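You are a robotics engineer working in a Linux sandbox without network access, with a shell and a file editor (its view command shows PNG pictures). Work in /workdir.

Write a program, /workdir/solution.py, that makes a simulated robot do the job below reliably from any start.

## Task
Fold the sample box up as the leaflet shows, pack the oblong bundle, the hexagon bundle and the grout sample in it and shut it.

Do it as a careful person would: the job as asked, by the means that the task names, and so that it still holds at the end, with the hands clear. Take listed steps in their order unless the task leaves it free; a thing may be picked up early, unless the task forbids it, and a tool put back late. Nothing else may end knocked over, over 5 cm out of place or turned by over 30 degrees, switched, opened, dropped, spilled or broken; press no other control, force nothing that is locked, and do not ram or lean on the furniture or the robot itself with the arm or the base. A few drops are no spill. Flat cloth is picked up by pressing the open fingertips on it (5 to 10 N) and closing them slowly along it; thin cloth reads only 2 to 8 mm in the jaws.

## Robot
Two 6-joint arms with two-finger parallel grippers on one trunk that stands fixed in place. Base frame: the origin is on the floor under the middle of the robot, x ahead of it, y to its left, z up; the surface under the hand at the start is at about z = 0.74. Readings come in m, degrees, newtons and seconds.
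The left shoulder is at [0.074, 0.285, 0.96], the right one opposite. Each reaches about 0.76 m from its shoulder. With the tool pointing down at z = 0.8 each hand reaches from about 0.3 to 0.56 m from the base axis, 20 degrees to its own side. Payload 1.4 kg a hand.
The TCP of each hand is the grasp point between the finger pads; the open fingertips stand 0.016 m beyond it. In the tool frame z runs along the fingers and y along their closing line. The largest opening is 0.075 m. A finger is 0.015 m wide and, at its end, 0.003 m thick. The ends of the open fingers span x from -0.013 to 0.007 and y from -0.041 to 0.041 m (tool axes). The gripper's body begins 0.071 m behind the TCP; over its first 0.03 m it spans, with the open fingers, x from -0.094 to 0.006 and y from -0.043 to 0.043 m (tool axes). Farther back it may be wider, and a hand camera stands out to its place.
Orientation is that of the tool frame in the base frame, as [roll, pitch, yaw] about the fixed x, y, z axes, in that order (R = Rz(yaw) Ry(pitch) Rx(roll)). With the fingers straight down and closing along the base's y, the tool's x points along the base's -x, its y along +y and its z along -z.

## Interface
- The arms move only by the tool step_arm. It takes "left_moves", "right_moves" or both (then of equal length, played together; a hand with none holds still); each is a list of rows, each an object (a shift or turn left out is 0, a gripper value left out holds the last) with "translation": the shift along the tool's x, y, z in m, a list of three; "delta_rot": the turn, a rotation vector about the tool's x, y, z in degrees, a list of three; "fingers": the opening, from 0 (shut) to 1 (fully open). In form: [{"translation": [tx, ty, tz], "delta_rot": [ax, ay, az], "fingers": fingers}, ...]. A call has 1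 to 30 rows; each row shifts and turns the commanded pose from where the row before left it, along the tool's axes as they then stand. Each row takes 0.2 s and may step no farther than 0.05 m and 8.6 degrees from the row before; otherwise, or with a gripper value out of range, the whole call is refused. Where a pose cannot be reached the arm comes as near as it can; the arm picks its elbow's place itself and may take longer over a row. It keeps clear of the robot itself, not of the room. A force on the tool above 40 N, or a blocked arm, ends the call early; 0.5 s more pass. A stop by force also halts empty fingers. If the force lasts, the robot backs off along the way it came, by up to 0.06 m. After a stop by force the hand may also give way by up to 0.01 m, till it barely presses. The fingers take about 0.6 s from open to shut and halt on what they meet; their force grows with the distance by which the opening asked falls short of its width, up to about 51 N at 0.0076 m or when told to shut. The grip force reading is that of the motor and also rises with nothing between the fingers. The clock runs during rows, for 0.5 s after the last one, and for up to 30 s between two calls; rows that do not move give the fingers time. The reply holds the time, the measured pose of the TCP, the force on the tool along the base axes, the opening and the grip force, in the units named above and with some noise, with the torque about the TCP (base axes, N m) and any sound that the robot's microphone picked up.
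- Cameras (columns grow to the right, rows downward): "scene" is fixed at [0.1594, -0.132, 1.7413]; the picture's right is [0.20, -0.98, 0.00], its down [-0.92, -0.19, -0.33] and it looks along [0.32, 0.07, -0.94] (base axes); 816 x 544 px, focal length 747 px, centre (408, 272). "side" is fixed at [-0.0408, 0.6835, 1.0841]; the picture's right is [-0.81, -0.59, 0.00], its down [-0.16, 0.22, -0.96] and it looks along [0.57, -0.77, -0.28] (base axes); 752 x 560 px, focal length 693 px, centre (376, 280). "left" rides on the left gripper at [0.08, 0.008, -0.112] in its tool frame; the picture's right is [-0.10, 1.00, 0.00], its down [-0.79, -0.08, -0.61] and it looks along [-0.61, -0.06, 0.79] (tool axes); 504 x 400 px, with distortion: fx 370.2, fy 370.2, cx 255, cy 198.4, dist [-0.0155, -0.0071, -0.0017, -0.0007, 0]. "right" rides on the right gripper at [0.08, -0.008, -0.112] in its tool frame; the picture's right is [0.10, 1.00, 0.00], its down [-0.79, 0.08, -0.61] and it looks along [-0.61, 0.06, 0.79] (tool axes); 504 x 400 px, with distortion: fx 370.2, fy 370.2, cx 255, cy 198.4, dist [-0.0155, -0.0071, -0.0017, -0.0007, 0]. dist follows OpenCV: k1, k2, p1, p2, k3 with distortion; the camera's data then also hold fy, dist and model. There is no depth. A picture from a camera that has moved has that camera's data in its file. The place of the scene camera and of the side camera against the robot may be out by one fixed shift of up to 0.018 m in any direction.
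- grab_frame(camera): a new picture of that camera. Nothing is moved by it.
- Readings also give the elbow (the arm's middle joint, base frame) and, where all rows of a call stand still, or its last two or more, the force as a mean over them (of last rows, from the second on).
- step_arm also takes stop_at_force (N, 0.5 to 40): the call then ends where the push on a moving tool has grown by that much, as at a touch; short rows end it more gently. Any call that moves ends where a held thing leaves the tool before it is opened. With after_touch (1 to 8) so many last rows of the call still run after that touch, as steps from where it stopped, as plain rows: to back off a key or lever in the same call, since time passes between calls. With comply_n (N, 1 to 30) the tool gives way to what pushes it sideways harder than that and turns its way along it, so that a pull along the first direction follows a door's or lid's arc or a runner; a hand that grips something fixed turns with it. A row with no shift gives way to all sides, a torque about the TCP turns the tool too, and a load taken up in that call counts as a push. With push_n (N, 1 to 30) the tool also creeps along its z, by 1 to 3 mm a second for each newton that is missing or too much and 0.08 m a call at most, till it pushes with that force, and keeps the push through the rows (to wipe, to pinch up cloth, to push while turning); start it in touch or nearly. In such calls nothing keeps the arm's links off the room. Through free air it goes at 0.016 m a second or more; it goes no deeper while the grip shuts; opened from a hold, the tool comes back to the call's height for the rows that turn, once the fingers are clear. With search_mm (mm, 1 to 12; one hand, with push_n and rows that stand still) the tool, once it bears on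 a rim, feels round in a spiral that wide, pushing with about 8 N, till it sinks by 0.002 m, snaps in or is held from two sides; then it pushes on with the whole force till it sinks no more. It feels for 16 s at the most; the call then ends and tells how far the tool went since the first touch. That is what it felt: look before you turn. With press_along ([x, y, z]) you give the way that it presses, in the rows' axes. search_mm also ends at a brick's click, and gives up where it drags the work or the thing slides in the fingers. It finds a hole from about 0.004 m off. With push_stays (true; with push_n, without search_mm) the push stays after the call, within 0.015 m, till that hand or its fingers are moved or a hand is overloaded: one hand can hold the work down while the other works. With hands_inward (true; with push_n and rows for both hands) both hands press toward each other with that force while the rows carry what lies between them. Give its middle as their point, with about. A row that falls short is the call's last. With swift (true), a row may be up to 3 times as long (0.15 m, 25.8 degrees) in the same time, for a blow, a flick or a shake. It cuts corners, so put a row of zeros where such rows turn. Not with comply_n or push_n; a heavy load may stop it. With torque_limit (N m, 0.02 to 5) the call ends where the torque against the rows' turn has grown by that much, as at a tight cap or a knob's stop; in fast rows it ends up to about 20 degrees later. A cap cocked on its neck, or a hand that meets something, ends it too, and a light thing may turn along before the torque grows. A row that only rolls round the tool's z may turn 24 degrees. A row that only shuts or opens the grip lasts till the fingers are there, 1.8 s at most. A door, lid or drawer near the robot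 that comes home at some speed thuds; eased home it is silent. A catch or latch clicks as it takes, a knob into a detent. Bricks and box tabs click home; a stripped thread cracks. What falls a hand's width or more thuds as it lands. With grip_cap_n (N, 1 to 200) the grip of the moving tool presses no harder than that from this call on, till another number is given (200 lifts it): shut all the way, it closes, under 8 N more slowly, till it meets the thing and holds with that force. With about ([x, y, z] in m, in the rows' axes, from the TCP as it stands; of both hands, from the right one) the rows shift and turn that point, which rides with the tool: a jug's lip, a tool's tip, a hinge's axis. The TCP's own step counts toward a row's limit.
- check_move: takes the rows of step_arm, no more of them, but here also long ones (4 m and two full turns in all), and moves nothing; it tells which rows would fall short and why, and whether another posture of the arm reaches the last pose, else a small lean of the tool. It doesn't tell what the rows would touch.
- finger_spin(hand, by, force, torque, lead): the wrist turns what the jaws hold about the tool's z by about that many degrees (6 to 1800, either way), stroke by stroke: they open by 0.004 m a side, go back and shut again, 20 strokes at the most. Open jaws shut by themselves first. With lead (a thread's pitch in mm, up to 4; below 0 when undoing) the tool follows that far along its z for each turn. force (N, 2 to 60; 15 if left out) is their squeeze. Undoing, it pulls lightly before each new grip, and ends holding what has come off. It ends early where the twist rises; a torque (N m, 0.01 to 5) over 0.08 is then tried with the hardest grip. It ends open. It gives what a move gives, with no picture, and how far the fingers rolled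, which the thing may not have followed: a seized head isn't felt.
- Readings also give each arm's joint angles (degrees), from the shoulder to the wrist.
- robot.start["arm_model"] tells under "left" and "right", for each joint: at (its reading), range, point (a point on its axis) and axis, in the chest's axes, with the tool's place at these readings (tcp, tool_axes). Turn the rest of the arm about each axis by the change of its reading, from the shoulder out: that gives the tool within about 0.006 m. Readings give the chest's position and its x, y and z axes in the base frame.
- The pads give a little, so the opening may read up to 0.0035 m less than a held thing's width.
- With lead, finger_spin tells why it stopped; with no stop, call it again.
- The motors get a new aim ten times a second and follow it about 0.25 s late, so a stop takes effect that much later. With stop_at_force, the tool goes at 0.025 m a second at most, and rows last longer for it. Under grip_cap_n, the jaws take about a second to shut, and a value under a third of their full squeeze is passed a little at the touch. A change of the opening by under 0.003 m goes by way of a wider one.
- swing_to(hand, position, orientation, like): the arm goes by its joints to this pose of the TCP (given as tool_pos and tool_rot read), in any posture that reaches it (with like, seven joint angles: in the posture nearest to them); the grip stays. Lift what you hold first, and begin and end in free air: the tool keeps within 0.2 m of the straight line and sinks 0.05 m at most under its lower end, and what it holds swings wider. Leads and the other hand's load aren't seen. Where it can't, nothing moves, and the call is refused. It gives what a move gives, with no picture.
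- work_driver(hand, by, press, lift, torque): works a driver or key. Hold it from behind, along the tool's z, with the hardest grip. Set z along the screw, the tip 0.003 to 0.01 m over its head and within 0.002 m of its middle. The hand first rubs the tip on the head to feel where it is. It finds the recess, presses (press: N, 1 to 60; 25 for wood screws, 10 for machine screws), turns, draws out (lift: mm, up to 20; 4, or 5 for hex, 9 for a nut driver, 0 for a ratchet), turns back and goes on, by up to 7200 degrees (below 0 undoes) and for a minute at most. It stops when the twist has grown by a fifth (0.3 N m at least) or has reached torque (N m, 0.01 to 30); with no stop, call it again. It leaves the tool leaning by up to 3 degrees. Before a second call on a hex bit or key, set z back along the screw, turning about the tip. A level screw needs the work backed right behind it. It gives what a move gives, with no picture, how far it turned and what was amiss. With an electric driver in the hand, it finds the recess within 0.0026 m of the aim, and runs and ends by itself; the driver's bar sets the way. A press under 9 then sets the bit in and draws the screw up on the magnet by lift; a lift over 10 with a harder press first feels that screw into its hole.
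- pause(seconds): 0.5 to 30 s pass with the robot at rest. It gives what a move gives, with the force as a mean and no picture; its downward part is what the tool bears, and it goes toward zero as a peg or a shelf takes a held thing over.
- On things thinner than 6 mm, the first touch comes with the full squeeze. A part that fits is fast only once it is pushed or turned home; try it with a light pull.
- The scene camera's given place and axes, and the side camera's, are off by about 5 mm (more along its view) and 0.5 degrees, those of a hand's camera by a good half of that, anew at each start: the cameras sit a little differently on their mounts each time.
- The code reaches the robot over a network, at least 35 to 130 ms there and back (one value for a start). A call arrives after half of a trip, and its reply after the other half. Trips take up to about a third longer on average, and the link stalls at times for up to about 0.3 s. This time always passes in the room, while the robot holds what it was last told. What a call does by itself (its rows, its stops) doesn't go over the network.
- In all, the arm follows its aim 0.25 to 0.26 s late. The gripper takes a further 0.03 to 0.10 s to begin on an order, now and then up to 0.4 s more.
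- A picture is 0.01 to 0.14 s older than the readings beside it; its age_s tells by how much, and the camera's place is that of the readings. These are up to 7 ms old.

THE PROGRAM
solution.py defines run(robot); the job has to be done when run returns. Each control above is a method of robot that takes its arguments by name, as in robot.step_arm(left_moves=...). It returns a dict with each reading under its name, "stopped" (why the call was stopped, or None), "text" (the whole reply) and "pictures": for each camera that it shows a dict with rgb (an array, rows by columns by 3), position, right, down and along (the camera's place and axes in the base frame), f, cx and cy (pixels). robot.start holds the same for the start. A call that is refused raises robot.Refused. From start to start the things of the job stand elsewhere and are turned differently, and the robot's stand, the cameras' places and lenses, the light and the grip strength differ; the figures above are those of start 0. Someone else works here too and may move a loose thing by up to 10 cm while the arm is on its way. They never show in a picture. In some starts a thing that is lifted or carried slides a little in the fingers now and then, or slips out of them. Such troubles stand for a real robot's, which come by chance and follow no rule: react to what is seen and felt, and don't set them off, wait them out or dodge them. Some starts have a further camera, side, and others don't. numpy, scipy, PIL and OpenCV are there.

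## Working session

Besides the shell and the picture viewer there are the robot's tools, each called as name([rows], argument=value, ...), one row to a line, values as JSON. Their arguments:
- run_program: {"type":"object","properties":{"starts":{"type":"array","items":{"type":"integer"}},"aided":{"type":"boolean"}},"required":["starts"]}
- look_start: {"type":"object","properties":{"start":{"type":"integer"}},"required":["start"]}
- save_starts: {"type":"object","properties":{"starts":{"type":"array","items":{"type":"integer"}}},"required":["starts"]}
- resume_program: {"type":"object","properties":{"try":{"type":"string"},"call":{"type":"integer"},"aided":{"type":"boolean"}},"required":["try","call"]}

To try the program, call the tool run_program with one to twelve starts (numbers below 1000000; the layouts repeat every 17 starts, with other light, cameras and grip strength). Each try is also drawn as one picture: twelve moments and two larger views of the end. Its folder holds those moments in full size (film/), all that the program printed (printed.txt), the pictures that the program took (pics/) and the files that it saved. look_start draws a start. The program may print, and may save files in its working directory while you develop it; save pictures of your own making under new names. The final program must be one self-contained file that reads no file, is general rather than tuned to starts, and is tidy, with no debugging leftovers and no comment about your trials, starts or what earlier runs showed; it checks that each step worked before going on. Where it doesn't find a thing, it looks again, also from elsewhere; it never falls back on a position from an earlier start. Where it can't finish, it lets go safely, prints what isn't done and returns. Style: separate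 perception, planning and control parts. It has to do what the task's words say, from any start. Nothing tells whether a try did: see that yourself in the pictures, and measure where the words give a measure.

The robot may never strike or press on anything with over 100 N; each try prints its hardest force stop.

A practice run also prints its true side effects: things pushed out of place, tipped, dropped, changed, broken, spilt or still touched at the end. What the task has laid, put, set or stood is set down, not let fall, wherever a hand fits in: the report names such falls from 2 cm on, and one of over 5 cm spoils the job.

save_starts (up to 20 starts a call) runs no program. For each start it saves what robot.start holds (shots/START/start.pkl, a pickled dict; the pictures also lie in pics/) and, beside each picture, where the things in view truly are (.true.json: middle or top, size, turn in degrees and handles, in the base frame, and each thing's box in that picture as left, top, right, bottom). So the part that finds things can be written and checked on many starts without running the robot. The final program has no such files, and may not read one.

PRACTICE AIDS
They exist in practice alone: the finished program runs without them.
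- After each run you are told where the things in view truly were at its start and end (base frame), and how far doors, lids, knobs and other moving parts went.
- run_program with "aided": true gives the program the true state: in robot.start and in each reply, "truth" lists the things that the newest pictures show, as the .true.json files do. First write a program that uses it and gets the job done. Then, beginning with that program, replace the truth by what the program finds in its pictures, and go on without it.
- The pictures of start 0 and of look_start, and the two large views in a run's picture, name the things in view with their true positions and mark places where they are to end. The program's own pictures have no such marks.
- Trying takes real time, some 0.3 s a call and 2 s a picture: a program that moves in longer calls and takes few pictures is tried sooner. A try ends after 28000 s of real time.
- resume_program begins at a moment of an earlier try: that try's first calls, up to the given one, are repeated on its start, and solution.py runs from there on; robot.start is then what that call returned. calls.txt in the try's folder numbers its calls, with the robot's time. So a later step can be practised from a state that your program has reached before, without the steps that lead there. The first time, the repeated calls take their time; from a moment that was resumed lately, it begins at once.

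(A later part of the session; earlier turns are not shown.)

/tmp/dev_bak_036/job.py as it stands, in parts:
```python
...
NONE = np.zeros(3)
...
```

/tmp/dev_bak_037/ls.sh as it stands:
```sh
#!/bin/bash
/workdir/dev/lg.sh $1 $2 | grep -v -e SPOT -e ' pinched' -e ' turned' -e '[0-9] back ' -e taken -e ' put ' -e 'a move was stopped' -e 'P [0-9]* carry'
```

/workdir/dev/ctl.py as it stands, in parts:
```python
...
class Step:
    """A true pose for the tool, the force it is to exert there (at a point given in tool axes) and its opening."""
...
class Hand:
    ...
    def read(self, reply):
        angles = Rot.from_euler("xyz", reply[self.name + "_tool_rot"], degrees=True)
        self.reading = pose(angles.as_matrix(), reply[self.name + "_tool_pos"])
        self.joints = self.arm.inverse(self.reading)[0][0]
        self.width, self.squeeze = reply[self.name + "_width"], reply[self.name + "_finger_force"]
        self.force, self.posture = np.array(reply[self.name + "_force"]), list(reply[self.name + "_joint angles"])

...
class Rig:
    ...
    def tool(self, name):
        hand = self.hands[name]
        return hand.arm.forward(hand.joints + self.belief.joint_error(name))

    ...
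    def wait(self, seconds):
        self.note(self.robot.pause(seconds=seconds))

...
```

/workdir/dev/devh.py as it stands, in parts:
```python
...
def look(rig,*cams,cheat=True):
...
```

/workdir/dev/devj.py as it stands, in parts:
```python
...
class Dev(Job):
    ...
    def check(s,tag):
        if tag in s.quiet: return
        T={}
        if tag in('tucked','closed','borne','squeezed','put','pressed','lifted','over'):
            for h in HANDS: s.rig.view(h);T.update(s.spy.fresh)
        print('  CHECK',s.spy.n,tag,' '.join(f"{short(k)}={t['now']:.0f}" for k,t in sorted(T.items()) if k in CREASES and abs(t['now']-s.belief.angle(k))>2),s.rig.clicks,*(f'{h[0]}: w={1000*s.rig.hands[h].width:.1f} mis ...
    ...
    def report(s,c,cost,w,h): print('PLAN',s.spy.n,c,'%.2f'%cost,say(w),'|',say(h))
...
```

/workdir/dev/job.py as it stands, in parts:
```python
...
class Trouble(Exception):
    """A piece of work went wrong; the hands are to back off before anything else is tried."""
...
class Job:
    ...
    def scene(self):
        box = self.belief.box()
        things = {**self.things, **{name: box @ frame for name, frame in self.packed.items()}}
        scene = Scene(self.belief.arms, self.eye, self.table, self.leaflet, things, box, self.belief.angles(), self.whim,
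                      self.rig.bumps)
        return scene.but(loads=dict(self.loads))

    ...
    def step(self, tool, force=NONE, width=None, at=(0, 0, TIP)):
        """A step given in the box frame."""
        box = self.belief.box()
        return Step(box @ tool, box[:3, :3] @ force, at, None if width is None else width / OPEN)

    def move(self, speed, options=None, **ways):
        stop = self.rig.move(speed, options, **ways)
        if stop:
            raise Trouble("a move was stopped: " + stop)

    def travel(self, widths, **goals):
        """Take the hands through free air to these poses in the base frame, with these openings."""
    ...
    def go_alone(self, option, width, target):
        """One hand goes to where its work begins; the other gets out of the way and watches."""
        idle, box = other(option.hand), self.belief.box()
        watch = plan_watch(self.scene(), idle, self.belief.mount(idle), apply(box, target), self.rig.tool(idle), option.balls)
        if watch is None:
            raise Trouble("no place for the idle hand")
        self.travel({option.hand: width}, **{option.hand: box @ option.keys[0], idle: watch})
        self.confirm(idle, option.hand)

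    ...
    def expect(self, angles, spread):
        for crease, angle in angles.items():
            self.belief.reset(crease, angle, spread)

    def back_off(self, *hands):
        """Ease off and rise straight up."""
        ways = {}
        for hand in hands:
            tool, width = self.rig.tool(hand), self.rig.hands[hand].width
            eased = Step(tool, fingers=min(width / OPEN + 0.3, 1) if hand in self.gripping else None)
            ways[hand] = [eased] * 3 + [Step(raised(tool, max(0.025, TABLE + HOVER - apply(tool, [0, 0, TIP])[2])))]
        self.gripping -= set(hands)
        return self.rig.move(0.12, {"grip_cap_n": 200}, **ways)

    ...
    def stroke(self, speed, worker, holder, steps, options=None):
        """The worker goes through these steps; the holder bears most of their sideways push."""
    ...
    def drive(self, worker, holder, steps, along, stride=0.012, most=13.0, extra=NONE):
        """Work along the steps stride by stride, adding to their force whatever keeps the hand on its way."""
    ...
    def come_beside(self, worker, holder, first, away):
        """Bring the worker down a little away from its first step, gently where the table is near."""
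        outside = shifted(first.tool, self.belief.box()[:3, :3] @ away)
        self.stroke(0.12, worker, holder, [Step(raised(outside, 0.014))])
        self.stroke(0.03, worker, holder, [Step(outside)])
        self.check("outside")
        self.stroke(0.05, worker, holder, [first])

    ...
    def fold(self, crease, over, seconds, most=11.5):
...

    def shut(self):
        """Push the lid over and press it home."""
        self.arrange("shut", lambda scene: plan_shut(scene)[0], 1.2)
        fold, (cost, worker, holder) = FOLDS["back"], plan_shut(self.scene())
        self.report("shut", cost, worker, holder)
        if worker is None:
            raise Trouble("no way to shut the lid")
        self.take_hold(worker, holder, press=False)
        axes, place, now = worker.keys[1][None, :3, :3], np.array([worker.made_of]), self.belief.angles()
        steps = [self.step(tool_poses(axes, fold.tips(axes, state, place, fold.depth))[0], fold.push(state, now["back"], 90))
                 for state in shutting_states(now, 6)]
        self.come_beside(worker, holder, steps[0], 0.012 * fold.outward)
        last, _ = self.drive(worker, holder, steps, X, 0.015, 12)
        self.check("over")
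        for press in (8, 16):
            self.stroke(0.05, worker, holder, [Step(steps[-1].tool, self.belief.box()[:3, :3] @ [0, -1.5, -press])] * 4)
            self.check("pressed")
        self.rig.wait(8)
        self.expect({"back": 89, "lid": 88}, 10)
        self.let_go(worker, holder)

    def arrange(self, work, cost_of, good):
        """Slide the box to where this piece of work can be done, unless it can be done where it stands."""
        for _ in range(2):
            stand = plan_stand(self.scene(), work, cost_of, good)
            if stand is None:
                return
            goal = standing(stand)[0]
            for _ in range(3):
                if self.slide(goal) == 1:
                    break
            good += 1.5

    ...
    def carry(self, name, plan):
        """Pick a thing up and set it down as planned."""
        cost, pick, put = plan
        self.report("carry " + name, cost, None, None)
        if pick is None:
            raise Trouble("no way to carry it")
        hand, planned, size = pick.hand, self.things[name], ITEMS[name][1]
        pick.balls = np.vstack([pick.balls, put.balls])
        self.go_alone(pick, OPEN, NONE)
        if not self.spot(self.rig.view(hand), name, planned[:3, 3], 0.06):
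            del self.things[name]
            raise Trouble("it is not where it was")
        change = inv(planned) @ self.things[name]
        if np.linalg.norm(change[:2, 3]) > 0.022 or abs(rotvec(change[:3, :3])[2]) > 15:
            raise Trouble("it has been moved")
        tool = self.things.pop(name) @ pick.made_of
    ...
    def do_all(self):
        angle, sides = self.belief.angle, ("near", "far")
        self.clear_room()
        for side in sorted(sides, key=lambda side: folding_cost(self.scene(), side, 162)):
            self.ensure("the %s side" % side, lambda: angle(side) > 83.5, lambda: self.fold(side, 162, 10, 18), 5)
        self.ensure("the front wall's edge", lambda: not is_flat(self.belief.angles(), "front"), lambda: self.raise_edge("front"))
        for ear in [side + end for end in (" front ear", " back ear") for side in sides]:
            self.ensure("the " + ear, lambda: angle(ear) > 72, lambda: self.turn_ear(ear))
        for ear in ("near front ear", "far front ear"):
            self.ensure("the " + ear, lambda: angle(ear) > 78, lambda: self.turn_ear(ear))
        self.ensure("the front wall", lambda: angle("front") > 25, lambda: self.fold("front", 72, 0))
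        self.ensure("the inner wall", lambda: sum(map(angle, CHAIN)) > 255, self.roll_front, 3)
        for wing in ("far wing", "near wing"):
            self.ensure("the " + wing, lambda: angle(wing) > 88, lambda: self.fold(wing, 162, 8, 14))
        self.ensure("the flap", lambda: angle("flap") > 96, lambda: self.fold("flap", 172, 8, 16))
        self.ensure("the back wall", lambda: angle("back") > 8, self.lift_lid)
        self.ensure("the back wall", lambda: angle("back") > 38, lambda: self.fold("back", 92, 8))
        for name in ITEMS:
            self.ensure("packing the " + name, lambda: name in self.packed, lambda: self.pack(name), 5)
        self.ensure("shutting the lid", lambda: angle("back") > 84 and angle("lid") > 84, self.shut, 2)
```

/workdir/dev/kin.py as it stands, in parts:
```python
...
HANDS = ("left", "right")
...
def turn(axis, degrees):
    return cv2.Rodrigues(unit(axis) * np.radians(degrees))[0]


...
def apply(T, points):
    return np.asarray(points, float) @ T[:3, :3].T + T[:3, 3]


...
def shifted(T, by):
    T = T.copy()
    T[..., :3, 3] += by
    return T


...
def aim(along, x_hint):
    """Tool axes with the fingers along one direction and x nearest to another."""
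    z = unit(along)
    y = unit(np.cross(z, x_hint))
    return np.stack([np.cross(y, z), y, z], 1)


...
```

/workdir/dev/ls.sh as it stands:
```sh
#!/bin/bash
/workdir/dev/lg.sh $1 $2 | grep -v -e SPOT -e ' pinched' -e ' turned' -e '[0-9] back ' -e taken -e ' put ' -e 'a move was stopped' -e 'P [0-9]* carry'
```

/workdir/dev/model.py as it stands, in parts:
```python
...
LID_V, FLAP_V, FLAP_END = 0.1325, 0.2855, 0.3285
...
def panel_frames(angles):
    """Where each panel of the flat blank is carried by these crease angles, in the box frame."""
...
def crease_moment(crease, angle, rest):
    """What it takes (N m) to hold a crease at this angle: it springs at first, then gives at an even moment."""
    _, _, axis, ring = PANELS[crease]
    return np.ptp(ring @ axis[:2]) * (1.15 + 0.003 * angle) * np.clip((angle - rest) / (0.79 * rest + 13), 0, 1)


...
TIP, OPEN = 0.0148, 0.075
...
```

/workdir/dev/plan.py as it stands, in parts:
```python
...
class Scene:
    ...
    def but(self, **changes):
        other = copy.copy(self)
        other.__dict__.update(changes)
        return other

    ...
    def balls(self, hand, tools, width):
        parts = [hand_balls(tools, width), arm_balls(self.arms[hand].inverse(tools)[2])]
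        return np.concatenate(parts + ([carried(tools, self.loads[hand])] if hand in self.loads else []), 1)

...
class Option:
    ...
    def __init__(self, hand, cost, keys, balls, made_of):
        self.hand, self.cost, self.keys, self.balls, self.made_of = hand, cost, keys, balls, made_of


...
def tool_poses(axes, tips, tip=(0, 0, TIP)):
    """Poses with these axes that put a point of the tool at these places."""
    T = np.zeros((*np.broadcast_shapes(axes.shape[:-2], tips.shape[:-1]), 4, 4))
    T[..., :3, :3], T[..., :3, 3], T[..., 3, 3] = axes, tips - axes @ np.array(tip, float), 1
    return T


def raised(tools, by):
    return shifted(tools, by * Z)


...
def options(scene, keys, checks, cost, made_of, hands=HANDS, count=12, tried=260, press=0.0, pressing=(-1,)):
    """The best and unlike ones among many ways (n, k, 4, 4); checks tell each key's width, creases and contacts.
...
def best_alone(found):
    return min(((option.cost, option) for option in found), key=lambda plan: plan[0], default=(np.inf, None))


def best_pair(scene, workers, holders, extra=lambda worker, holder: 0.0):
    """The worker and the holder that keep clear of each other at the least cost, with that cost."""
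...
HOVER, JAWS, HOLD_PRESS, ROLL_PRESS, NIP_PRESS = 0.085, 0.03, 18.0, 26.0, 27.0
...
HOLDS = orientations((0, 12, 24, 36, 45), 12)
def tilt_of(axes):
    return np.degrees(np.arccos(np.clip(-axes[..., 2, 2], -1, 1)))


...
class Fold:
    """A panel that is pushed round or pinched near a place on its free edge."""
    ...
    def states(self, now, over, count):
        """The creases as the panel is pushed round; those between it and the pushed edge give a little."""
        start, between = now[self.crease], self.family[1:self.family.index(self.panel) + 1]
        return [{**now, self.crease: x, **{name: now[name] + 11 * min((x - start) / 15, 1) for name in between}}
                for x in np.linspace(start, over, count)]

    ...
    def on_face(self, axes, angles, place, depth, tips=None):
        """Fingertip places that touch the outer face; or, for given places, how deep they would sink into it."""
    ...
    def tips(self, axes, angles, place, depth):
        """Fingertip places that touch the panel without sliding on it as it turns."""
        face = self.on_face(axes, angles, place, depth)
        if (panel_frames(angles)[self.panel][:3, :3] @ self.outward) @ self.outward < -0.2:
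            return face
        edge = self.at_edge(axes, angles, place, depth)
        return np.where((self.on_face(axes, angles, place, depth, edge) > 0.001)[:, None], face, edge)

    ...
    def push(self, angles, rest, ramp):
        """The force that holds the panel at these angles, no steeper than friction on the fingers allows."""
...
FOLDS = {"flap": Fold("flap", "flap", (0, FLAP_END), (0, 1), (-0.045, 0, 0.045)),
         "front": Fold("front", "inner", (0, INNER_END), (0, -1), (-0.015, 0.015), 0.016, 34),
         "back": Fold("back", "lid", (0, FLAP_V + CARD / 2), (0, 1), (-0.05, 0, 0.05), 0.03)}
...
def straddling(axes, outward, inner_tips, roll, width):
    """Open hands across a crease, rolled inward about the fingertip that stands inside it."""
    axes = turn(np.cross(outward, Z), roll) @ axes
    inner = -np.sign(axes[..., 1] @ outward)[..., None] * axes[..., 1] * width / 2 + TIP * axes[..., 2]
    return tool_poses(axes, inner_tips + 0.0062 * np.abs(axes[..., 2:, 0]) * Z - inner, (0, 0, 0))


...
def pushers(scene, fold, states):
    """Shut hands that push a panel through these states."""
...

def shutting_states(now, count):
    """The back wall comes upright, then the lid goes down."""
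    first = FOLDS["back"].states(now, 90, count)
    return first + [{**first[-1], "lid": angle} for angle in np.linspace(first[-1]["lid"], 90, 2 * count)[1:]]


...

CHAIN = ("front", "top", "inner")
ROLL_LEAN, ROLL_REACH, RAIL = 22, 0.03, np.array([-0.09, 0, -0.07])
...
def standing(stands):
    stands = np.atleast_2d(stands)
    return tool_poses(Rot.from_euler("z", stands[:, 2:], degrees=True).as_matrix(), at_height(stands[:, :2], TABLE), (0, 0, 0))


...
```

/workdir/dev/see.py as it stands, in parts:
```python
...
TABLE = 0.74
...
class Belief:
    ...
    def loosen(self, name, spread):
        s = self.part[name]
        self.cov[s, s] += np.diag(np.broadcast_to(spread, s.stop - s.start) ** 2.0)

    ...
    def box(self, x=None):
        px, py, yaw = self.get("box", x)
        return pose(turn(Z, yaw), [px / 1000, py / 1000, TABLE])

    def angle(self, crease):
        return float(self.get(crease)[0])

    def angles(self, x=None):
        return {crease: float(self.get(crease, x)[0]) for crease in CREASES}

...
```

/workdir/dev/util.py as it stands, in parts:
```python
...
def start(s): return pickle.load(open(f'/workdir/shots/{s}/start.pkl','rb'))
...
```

View /tmp/m.png

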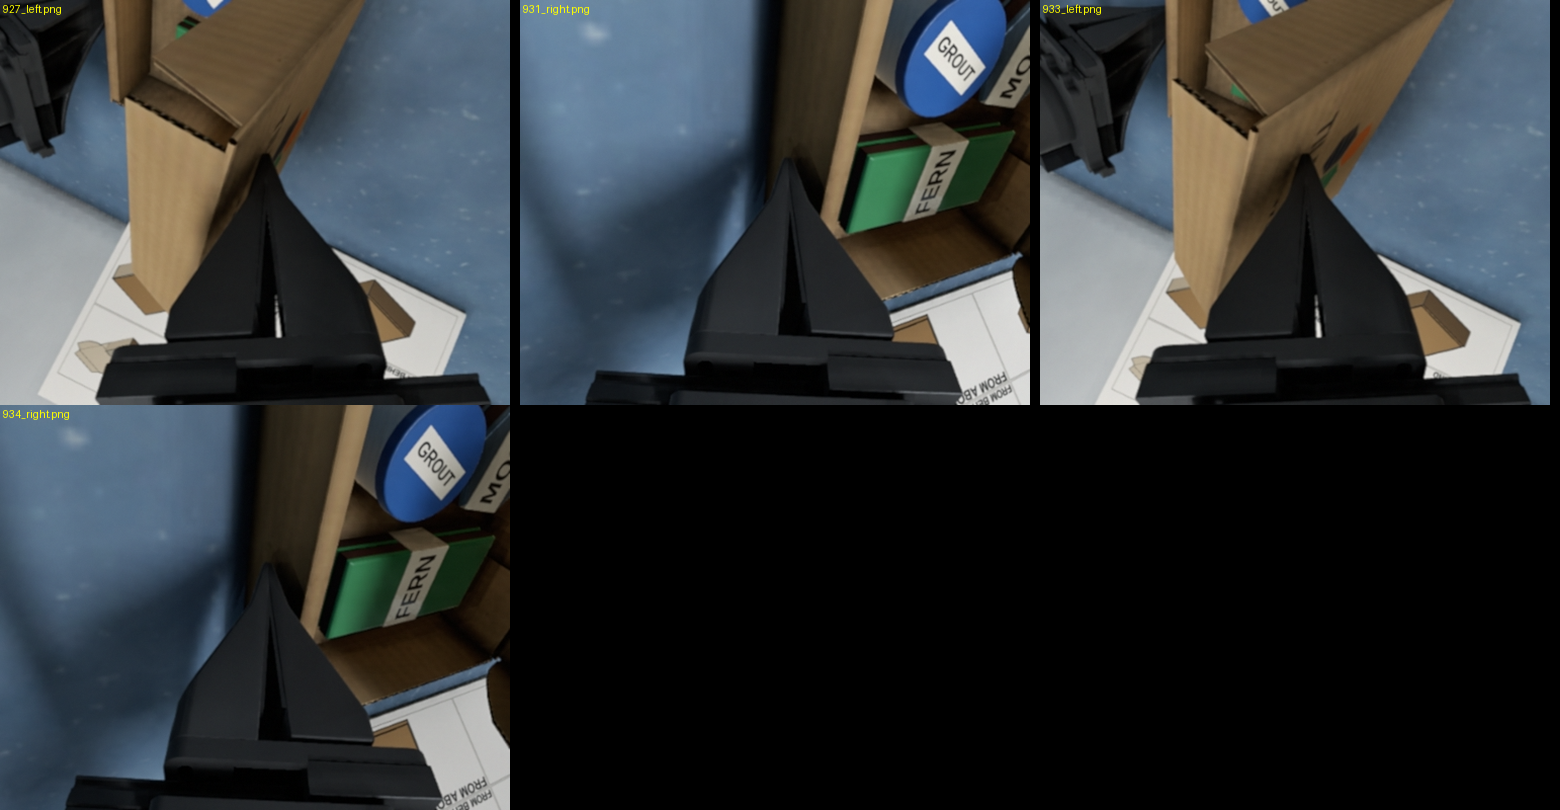

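```bash
cd /workdir/dev; python3 - <<'E'
s=open('plan.py').read()
a=s.index('def shutting_states');b=s.index('CHAIN = (')
s=s[:a]+'''RAISED, LOWERED = {"back": 56, "lid": 24}, {"back": 90, "lid": 66}
TUCK_REACH, TUCK_GRIP = 0.033, 0.028


def raising_states(now, count):
    """The back wall comes upright, and the lid is bent on till it will stay standing."""
    first = FOLDS["back"].states(now, 90, count)
    return first + [{**first[-1], "lid": angle} for angle in np.linspace(first[-1]["lid"], 40, count)[1:]]


def plan_raise(scene):
    return best_alone(pushers(scene, FOLDS["back"], raising_states(scene.angles, 2)))


def tuck_stations(level, place, start):
    """Three lists of stations (poses, opening, force, creases) for an open hand astride the flap's crease: its rear finger
    pulls the lid over, its fore finger bends the flap in behind the front wall, and the rear one presses the lid home."""

    def station(angles, fore=None, bending=False):
        state = {**start, **angles}
        frames = panel_frames(state)
        corner, rear = apply(frames["lid"], [(0, FLAP_V, 0), (0, FLAP_V - TUCK_REACH, 0)])
        rear[1], force = max(rear[1], corner[1]), 1.4 * frames["lid"][:3, 2]
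        if bending:
            fore = apply(frames["flap"], [0, FLAP_V + TUCK_GRIP, 0])
            force = force + frames["flap"][:3, 2] * crease_moment("flap", state["flap"], start["flap"]) / TUCK_GRIP
        line = OPEN * Y if fore is None else rear - fore
        width, lean = np.linalg.norm(line), np.degrees(np.arctan2(line[2], line[1]))
        return straddling(level, -Y, rear + np.outer(place, X), -lean, width), width, force, state

    tucked = start["lid"] > 74 and start["back"] > 74
    press = [station({"back": 90, "lid": lid, "flap": 92}, np.array([0, v, z])) for lid, v, z in
             ((80, -0.085, 0.061), (85, -0.1, 0.062), (91, -0.1, 0.056))]
    if tucked:
        return [station({}), station({"back": 89})], [], press
    bent = max(start["lid"], min(start["lid"] + 6, LOWERED["lid"]))
    pull = [station({"back": start["back"] + share * (90 - start["back"]), "lid": start["lid"] + share * (bent - start["lid"])})
            for share in np.linspace(0, 1, 5)]
    pull += [station({"back": 90, "lid": lid}) for lid in np.linspace(bent, LOWERED["lid"], 5)[1:]]
    tuck = [station({**LOWERED, "flap": flap}, bending=True) for flap in np.linspace(start["flap"] - 8, 110, 6)]
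    return pull, tuck + [station({"back": 90, "lid": lid, "flap": 110}, bending=True) for lid in (72, 78)], press


def plan_tuck(scene):
    """A worker that shuts the lid with its flap tucked in, and a holder that backs the box meanwhile."""
    stances = [(s, pitch, place) for s in (-1, 1) for pitch in range(-28, 29, 7) for place in (-0.03, 0, 0.03)]
    level = np.array([aim(-Z, s * X) @ turn(Y, pitch) for s, pitch, _ in stances])
    place = np.array([place for *_, place in stances])
    pull, tuck, press = tuck_stations(level, place, scene.angles)
    stations = [pull[0], pull[0], pull[len(pull) // 2], pull[-1], (tuck or press)[-1], press[-1]]
    keys = np.stack([tools for tools, *_ in stations], 1)
    keys[:, :2, :3, 3] += [(0, 0.006, 0.065), (0, 0.006, 0)]
    checks = [(OPEN, None, ())] + [(width, state, ("lid", "flap", "near wing", "far wing", *CHAIN)) for _, width, _, state in stations[1:]]
    workers = options(scene, keys, checks, (tilt_of(level) / 50) ** 2 + 6 * np.abs(place), list(zip(level, place)))
    for worker in workers:
        worker.sweeps, worker.balls = worker.balls, worker.balls[len(worker.balls) // 2:]
    wall, lowered = Fold("back", "back", (0, LID_V), (0, 1), (-0.03, 0, 0.03)), scene.but(angles={**scene.angles, **LOWERED})
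    axes, place = np.repeat(HOLDS, len(wall.places), 0), np.tile(wall.places, len(HOLDS))
    against = tool_poses(axes, wall.on_face(axes, lowered.angles, place, 0.016))
    apart = shifted(against, 0.014 * Y)
    checks = [(0, None, ()), (0, None, ()), (0, None, ("back", "lid", "near back ear", "far back ear", "near wing", "far wing"))]
    stops = options(lowered, np.stack([raised(apart, 0.05), apart, against], 1), checks, (tilt_of(axes) / 60) ** 2, place, count=60)
    return best_pair(scene, workers, stops, lambda worker, holder: 25 * abs(holder.made_of - worker.made_of[1]))


def shutting_cost(scene):
    return plan_raise(scene)[0] + plan_tuck(scene.but(angles={**scene.angles, **RAISED}))[0]


'''+s[b:]
s=s.replace('''self.hand, self.cost, self.keys, self.balls, self.made_of = hand, cost, keys, balls, made_of
''','''self.hand, self.cost, self.keys, self.made_of = hand, cost, keys, made_of
        self.balls = self.sweeps = balls
''')
open('plan.py','w').write(s)
s=open('job.py').read()
a=s.index('    def shut(self)');b=s.index('    def arrange(')
s=s[:a]+'''    def raise_lid(self):
        """Push the lid up from behind till it stays standing."""
        self.arrange("shut", shutting_cost, 1.8)
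        fold, (cost, worker) = FOLDS["back"], plan_raise(self.scene())
        self.report("raise", cost, worker, None)
        if worker is None:
            raise Trouble("no way to raise the lid")
        self.go_alone(worker, 0.0, 0.1 * Y)
        axes, place, now = worker.keys[1][None, :3, :3], np.array([worker.made_of]), self.belief.angles()
        at = lambda state, force=NONE: self.step(tool_poses(axes, fold.tips(axes, state, place, fold.depth))[0], force)
        steps = [at(state, fold.push(state, now["back"], 90)) for state in raising_states(now, 5)]
        self.come_beside(worker, None, steps[0], 0.012 * fold.outward)
        self.drive(worker, None, steps, X, 0.015, 12)
        self.check("over")
        self.rig.wait(6)
        self.stroke(0.08, worker, None, [at({**now, "back": back, "lid": lid}) for back, lid in ((78, 33), (62, 24), (48, 12))])
        self.back_off(worker.hand, least=0.05)
        self.expect(RAISED, 7)
        self.belief.loosen("box", [4, 4, 1.5])
        self.look(*HANDS)

    def tuck(self):
        """Pull the lid over, tuck its flap in behind the front wall and press the lid home; the flap's spring keeps it shut."""
        self.arrange("shut", lambda scene: plan_tuck(scene)[0], 2.0)
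        cost, worker, holder = plan_tuck(self.scene())
        self.report("tuck", cost, worker, holder)
        if worker is None:
            raise Trouble("no way to shut the lid")
        self.go_alone(worker, OPEN, 0.03 * Z)
        level, place = worker.made_of
        stages, rear = tuck_stations(level[None], np.array([place]), self.belief.angles()), np.sign(level[1, 1])

        def steps(stations, finger):
            return [self.step(tools[0], force, width, (0, finger * width / 2, TIP)) for tools, width, force, _ in stations]

        pull = steps(stages[0], rear)
        self.stroke(0.08, worker, None, [Step(shifted(pull[0].tool, self.belief.box()[:3, :3] @ [0, 0.006, up])) for up in (0.04, 0)])
        self.drive(worker, None, pull, X, 0.015, 10)
        self.expect({name: stages[0][-1][3][name] for name in LOWERED}, 3)
        self.belief.loosen("box", [3, 3, 1])
        self.check("over")
        self.travel({holder.hand: 0.0}, **{holder.hand: self.belief.box() @ holder.keys[0]})
        self.look(holder.hand, worker.hand)
        self.move(0.1, **{holder.hand: self.step(holder.keys[1])})
        self.move(0.03, **{holder.hand: self.step(holder.keys[2])})
        if stages[1]:
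            tuck = steps(stages[1], -rear)
            self.stroke(0.05, worker, holder, tuck[:1])
            self.drive(worker, holder, tuck, X, 0.007, 16)
            self.check("tucked")
        press = steps(stages[2], rear)
        self.stroke(0.04, worker, holder, press[:1])
        self.drive(worker, holder, press, X, 0.008, 14, -2 * Z)
        self.check("pressed")
        self.rig.wait(10)
        self.back_off(worker.hand, least=0.11)
        self.stroke(0.05, holder, None, [self.step(holder.keys[1])])
        self.back_off(holder.hand, least=0.09)
        self.expect({"back": 87, "lid": 91, "flap": 88}, 8)
        self.belief.loosen("box", [4, 4, 1.5])
        self.look(*HANDS)

    def shut(self):
        if self.belief.angle("back") + self.belief.angle("lid") < 68:
            self.raise_lid()
        self.tuck()

'''+s[b:]
for x,y in [('self.rig.tool(idle), option.balls)','self.rig.tool(idle), option.sweeps)'),
('pick.balls = np.vstack([pick.balls, put.balls])','pick.sweeps = np.vstack([pick.balls, put.balls])'),
('def back_off(self, *hands):','def back_off(self, *hands, least=0.025):'),('max(0.025, TABLE + HOVER','max(least, TABLE + HOVER'),
('lambda: angle("flap") > 96, lambda: self.fold("flap", 172, 8, 16))','lambda: angle("flap") > 46, lambda: self.fold("flap", 112, 5, 16))'),
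('lambda: angle("back") > 84 and angle("lid") > 84, self.shut, 2)','lambda: angle("back") + angle("lid") > 173, self.shut, 3)')]:
    assert s.count(x)==1,x;s=s.replace(x,y)
open('job.py','w').write(s)
E
cd ..; for s in 15 47; do echo == $s; dev/ls.sh 039_start$s 130 | sed -n '/DONE the flap/,/DONE packing the oblong/p' | cut -c1-130 | sed 's/front=.*back=/back=/; s/ near=.*//' | head -16; done; grep -E '^(82[5-9]|83[0-9]) LOOK' runs/039_start11/log.txt | cut -c1-70 | tail -1
```

```text
== 15
DONE the flap 659 t=1155 front=89 top=88 inner=90 flap=103
P 659 lid lift 1.88 l 0.59 [0 308 0] t38 a-162 x170 | r 0.10 [40 -20 3] t12 a-150 x179
 >> 668 ['left OOR: row 11 (row 11: the arm would meet the other arm; short by 0.015 m and 3.0 degrees)']
DONE the back wall 674 t=1180 back=8 flap=93
 706 over lid=12 2 r: w=0.0 [2 1 2]
 768 over lid=0 2 r: w=0.0 [3 1 2]
DONE the back wall 776 t=1289 back=39 flap=93
DONE packing the oblong bundle 804 t=1327 back=28 flap=94
== 47
DONE the flap 624 t=1063 front=89 top=89 inner=89 flap=103
P 624 slide [41 -1 -10] 1 0.00 l 0.00 [-122 55 0] t0 a-180 x90 | -
P 638 lid lift 1.29 l 0.62 [-45 308 0] t30 a-156 x173 | r 0.07 [40 -20 3] t12 a-150 x179
 >> 650 ['left OOR: row 11 (row 11: the arm would meet the other arm; short by 0.007 m and 2.0 degrees)']
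the right arm's command is uncertain: it found no way there; nothing moved
 >> 652 ['right OOR: row 4 (row 4: the arm would meet the other arm; short by 0.018 m and 0.0 degrees)']
the left arm's command is uncertain: it found no way there; nothing moved
the right arm's command is uncertain: it found no way there; nothing moved
REFIND [398.4 -6.4 -10.4] [0.42, -0.005, 0.741] -10.0
DONE the back wall 655 t=1123 back=8 flap=103
P 655 slide [41 -1 20] 1 0.00 l 0.00 [-122 0 0] t0 a-180 x90 | -
REFIND [410 -10 20] [0.401, -0.018, 0.741] -16.0
P 669 slide [41 -1 20] 1 0.00 l 0.00 [-122 0 0] t0 a-180 x90 | -
REFIND [410 -10 20] [0.428, -0.017, 0.741] 21.0
 714 over lid=12 2 r: w=0.0 [26 11 5]
 777 over lid=1 2 r: w=0.0 [27 12 4]
837 LOOK scene ok [428.5 -71.6   2.3] ([0.434, -0.065], 3.0, 0) front=
```

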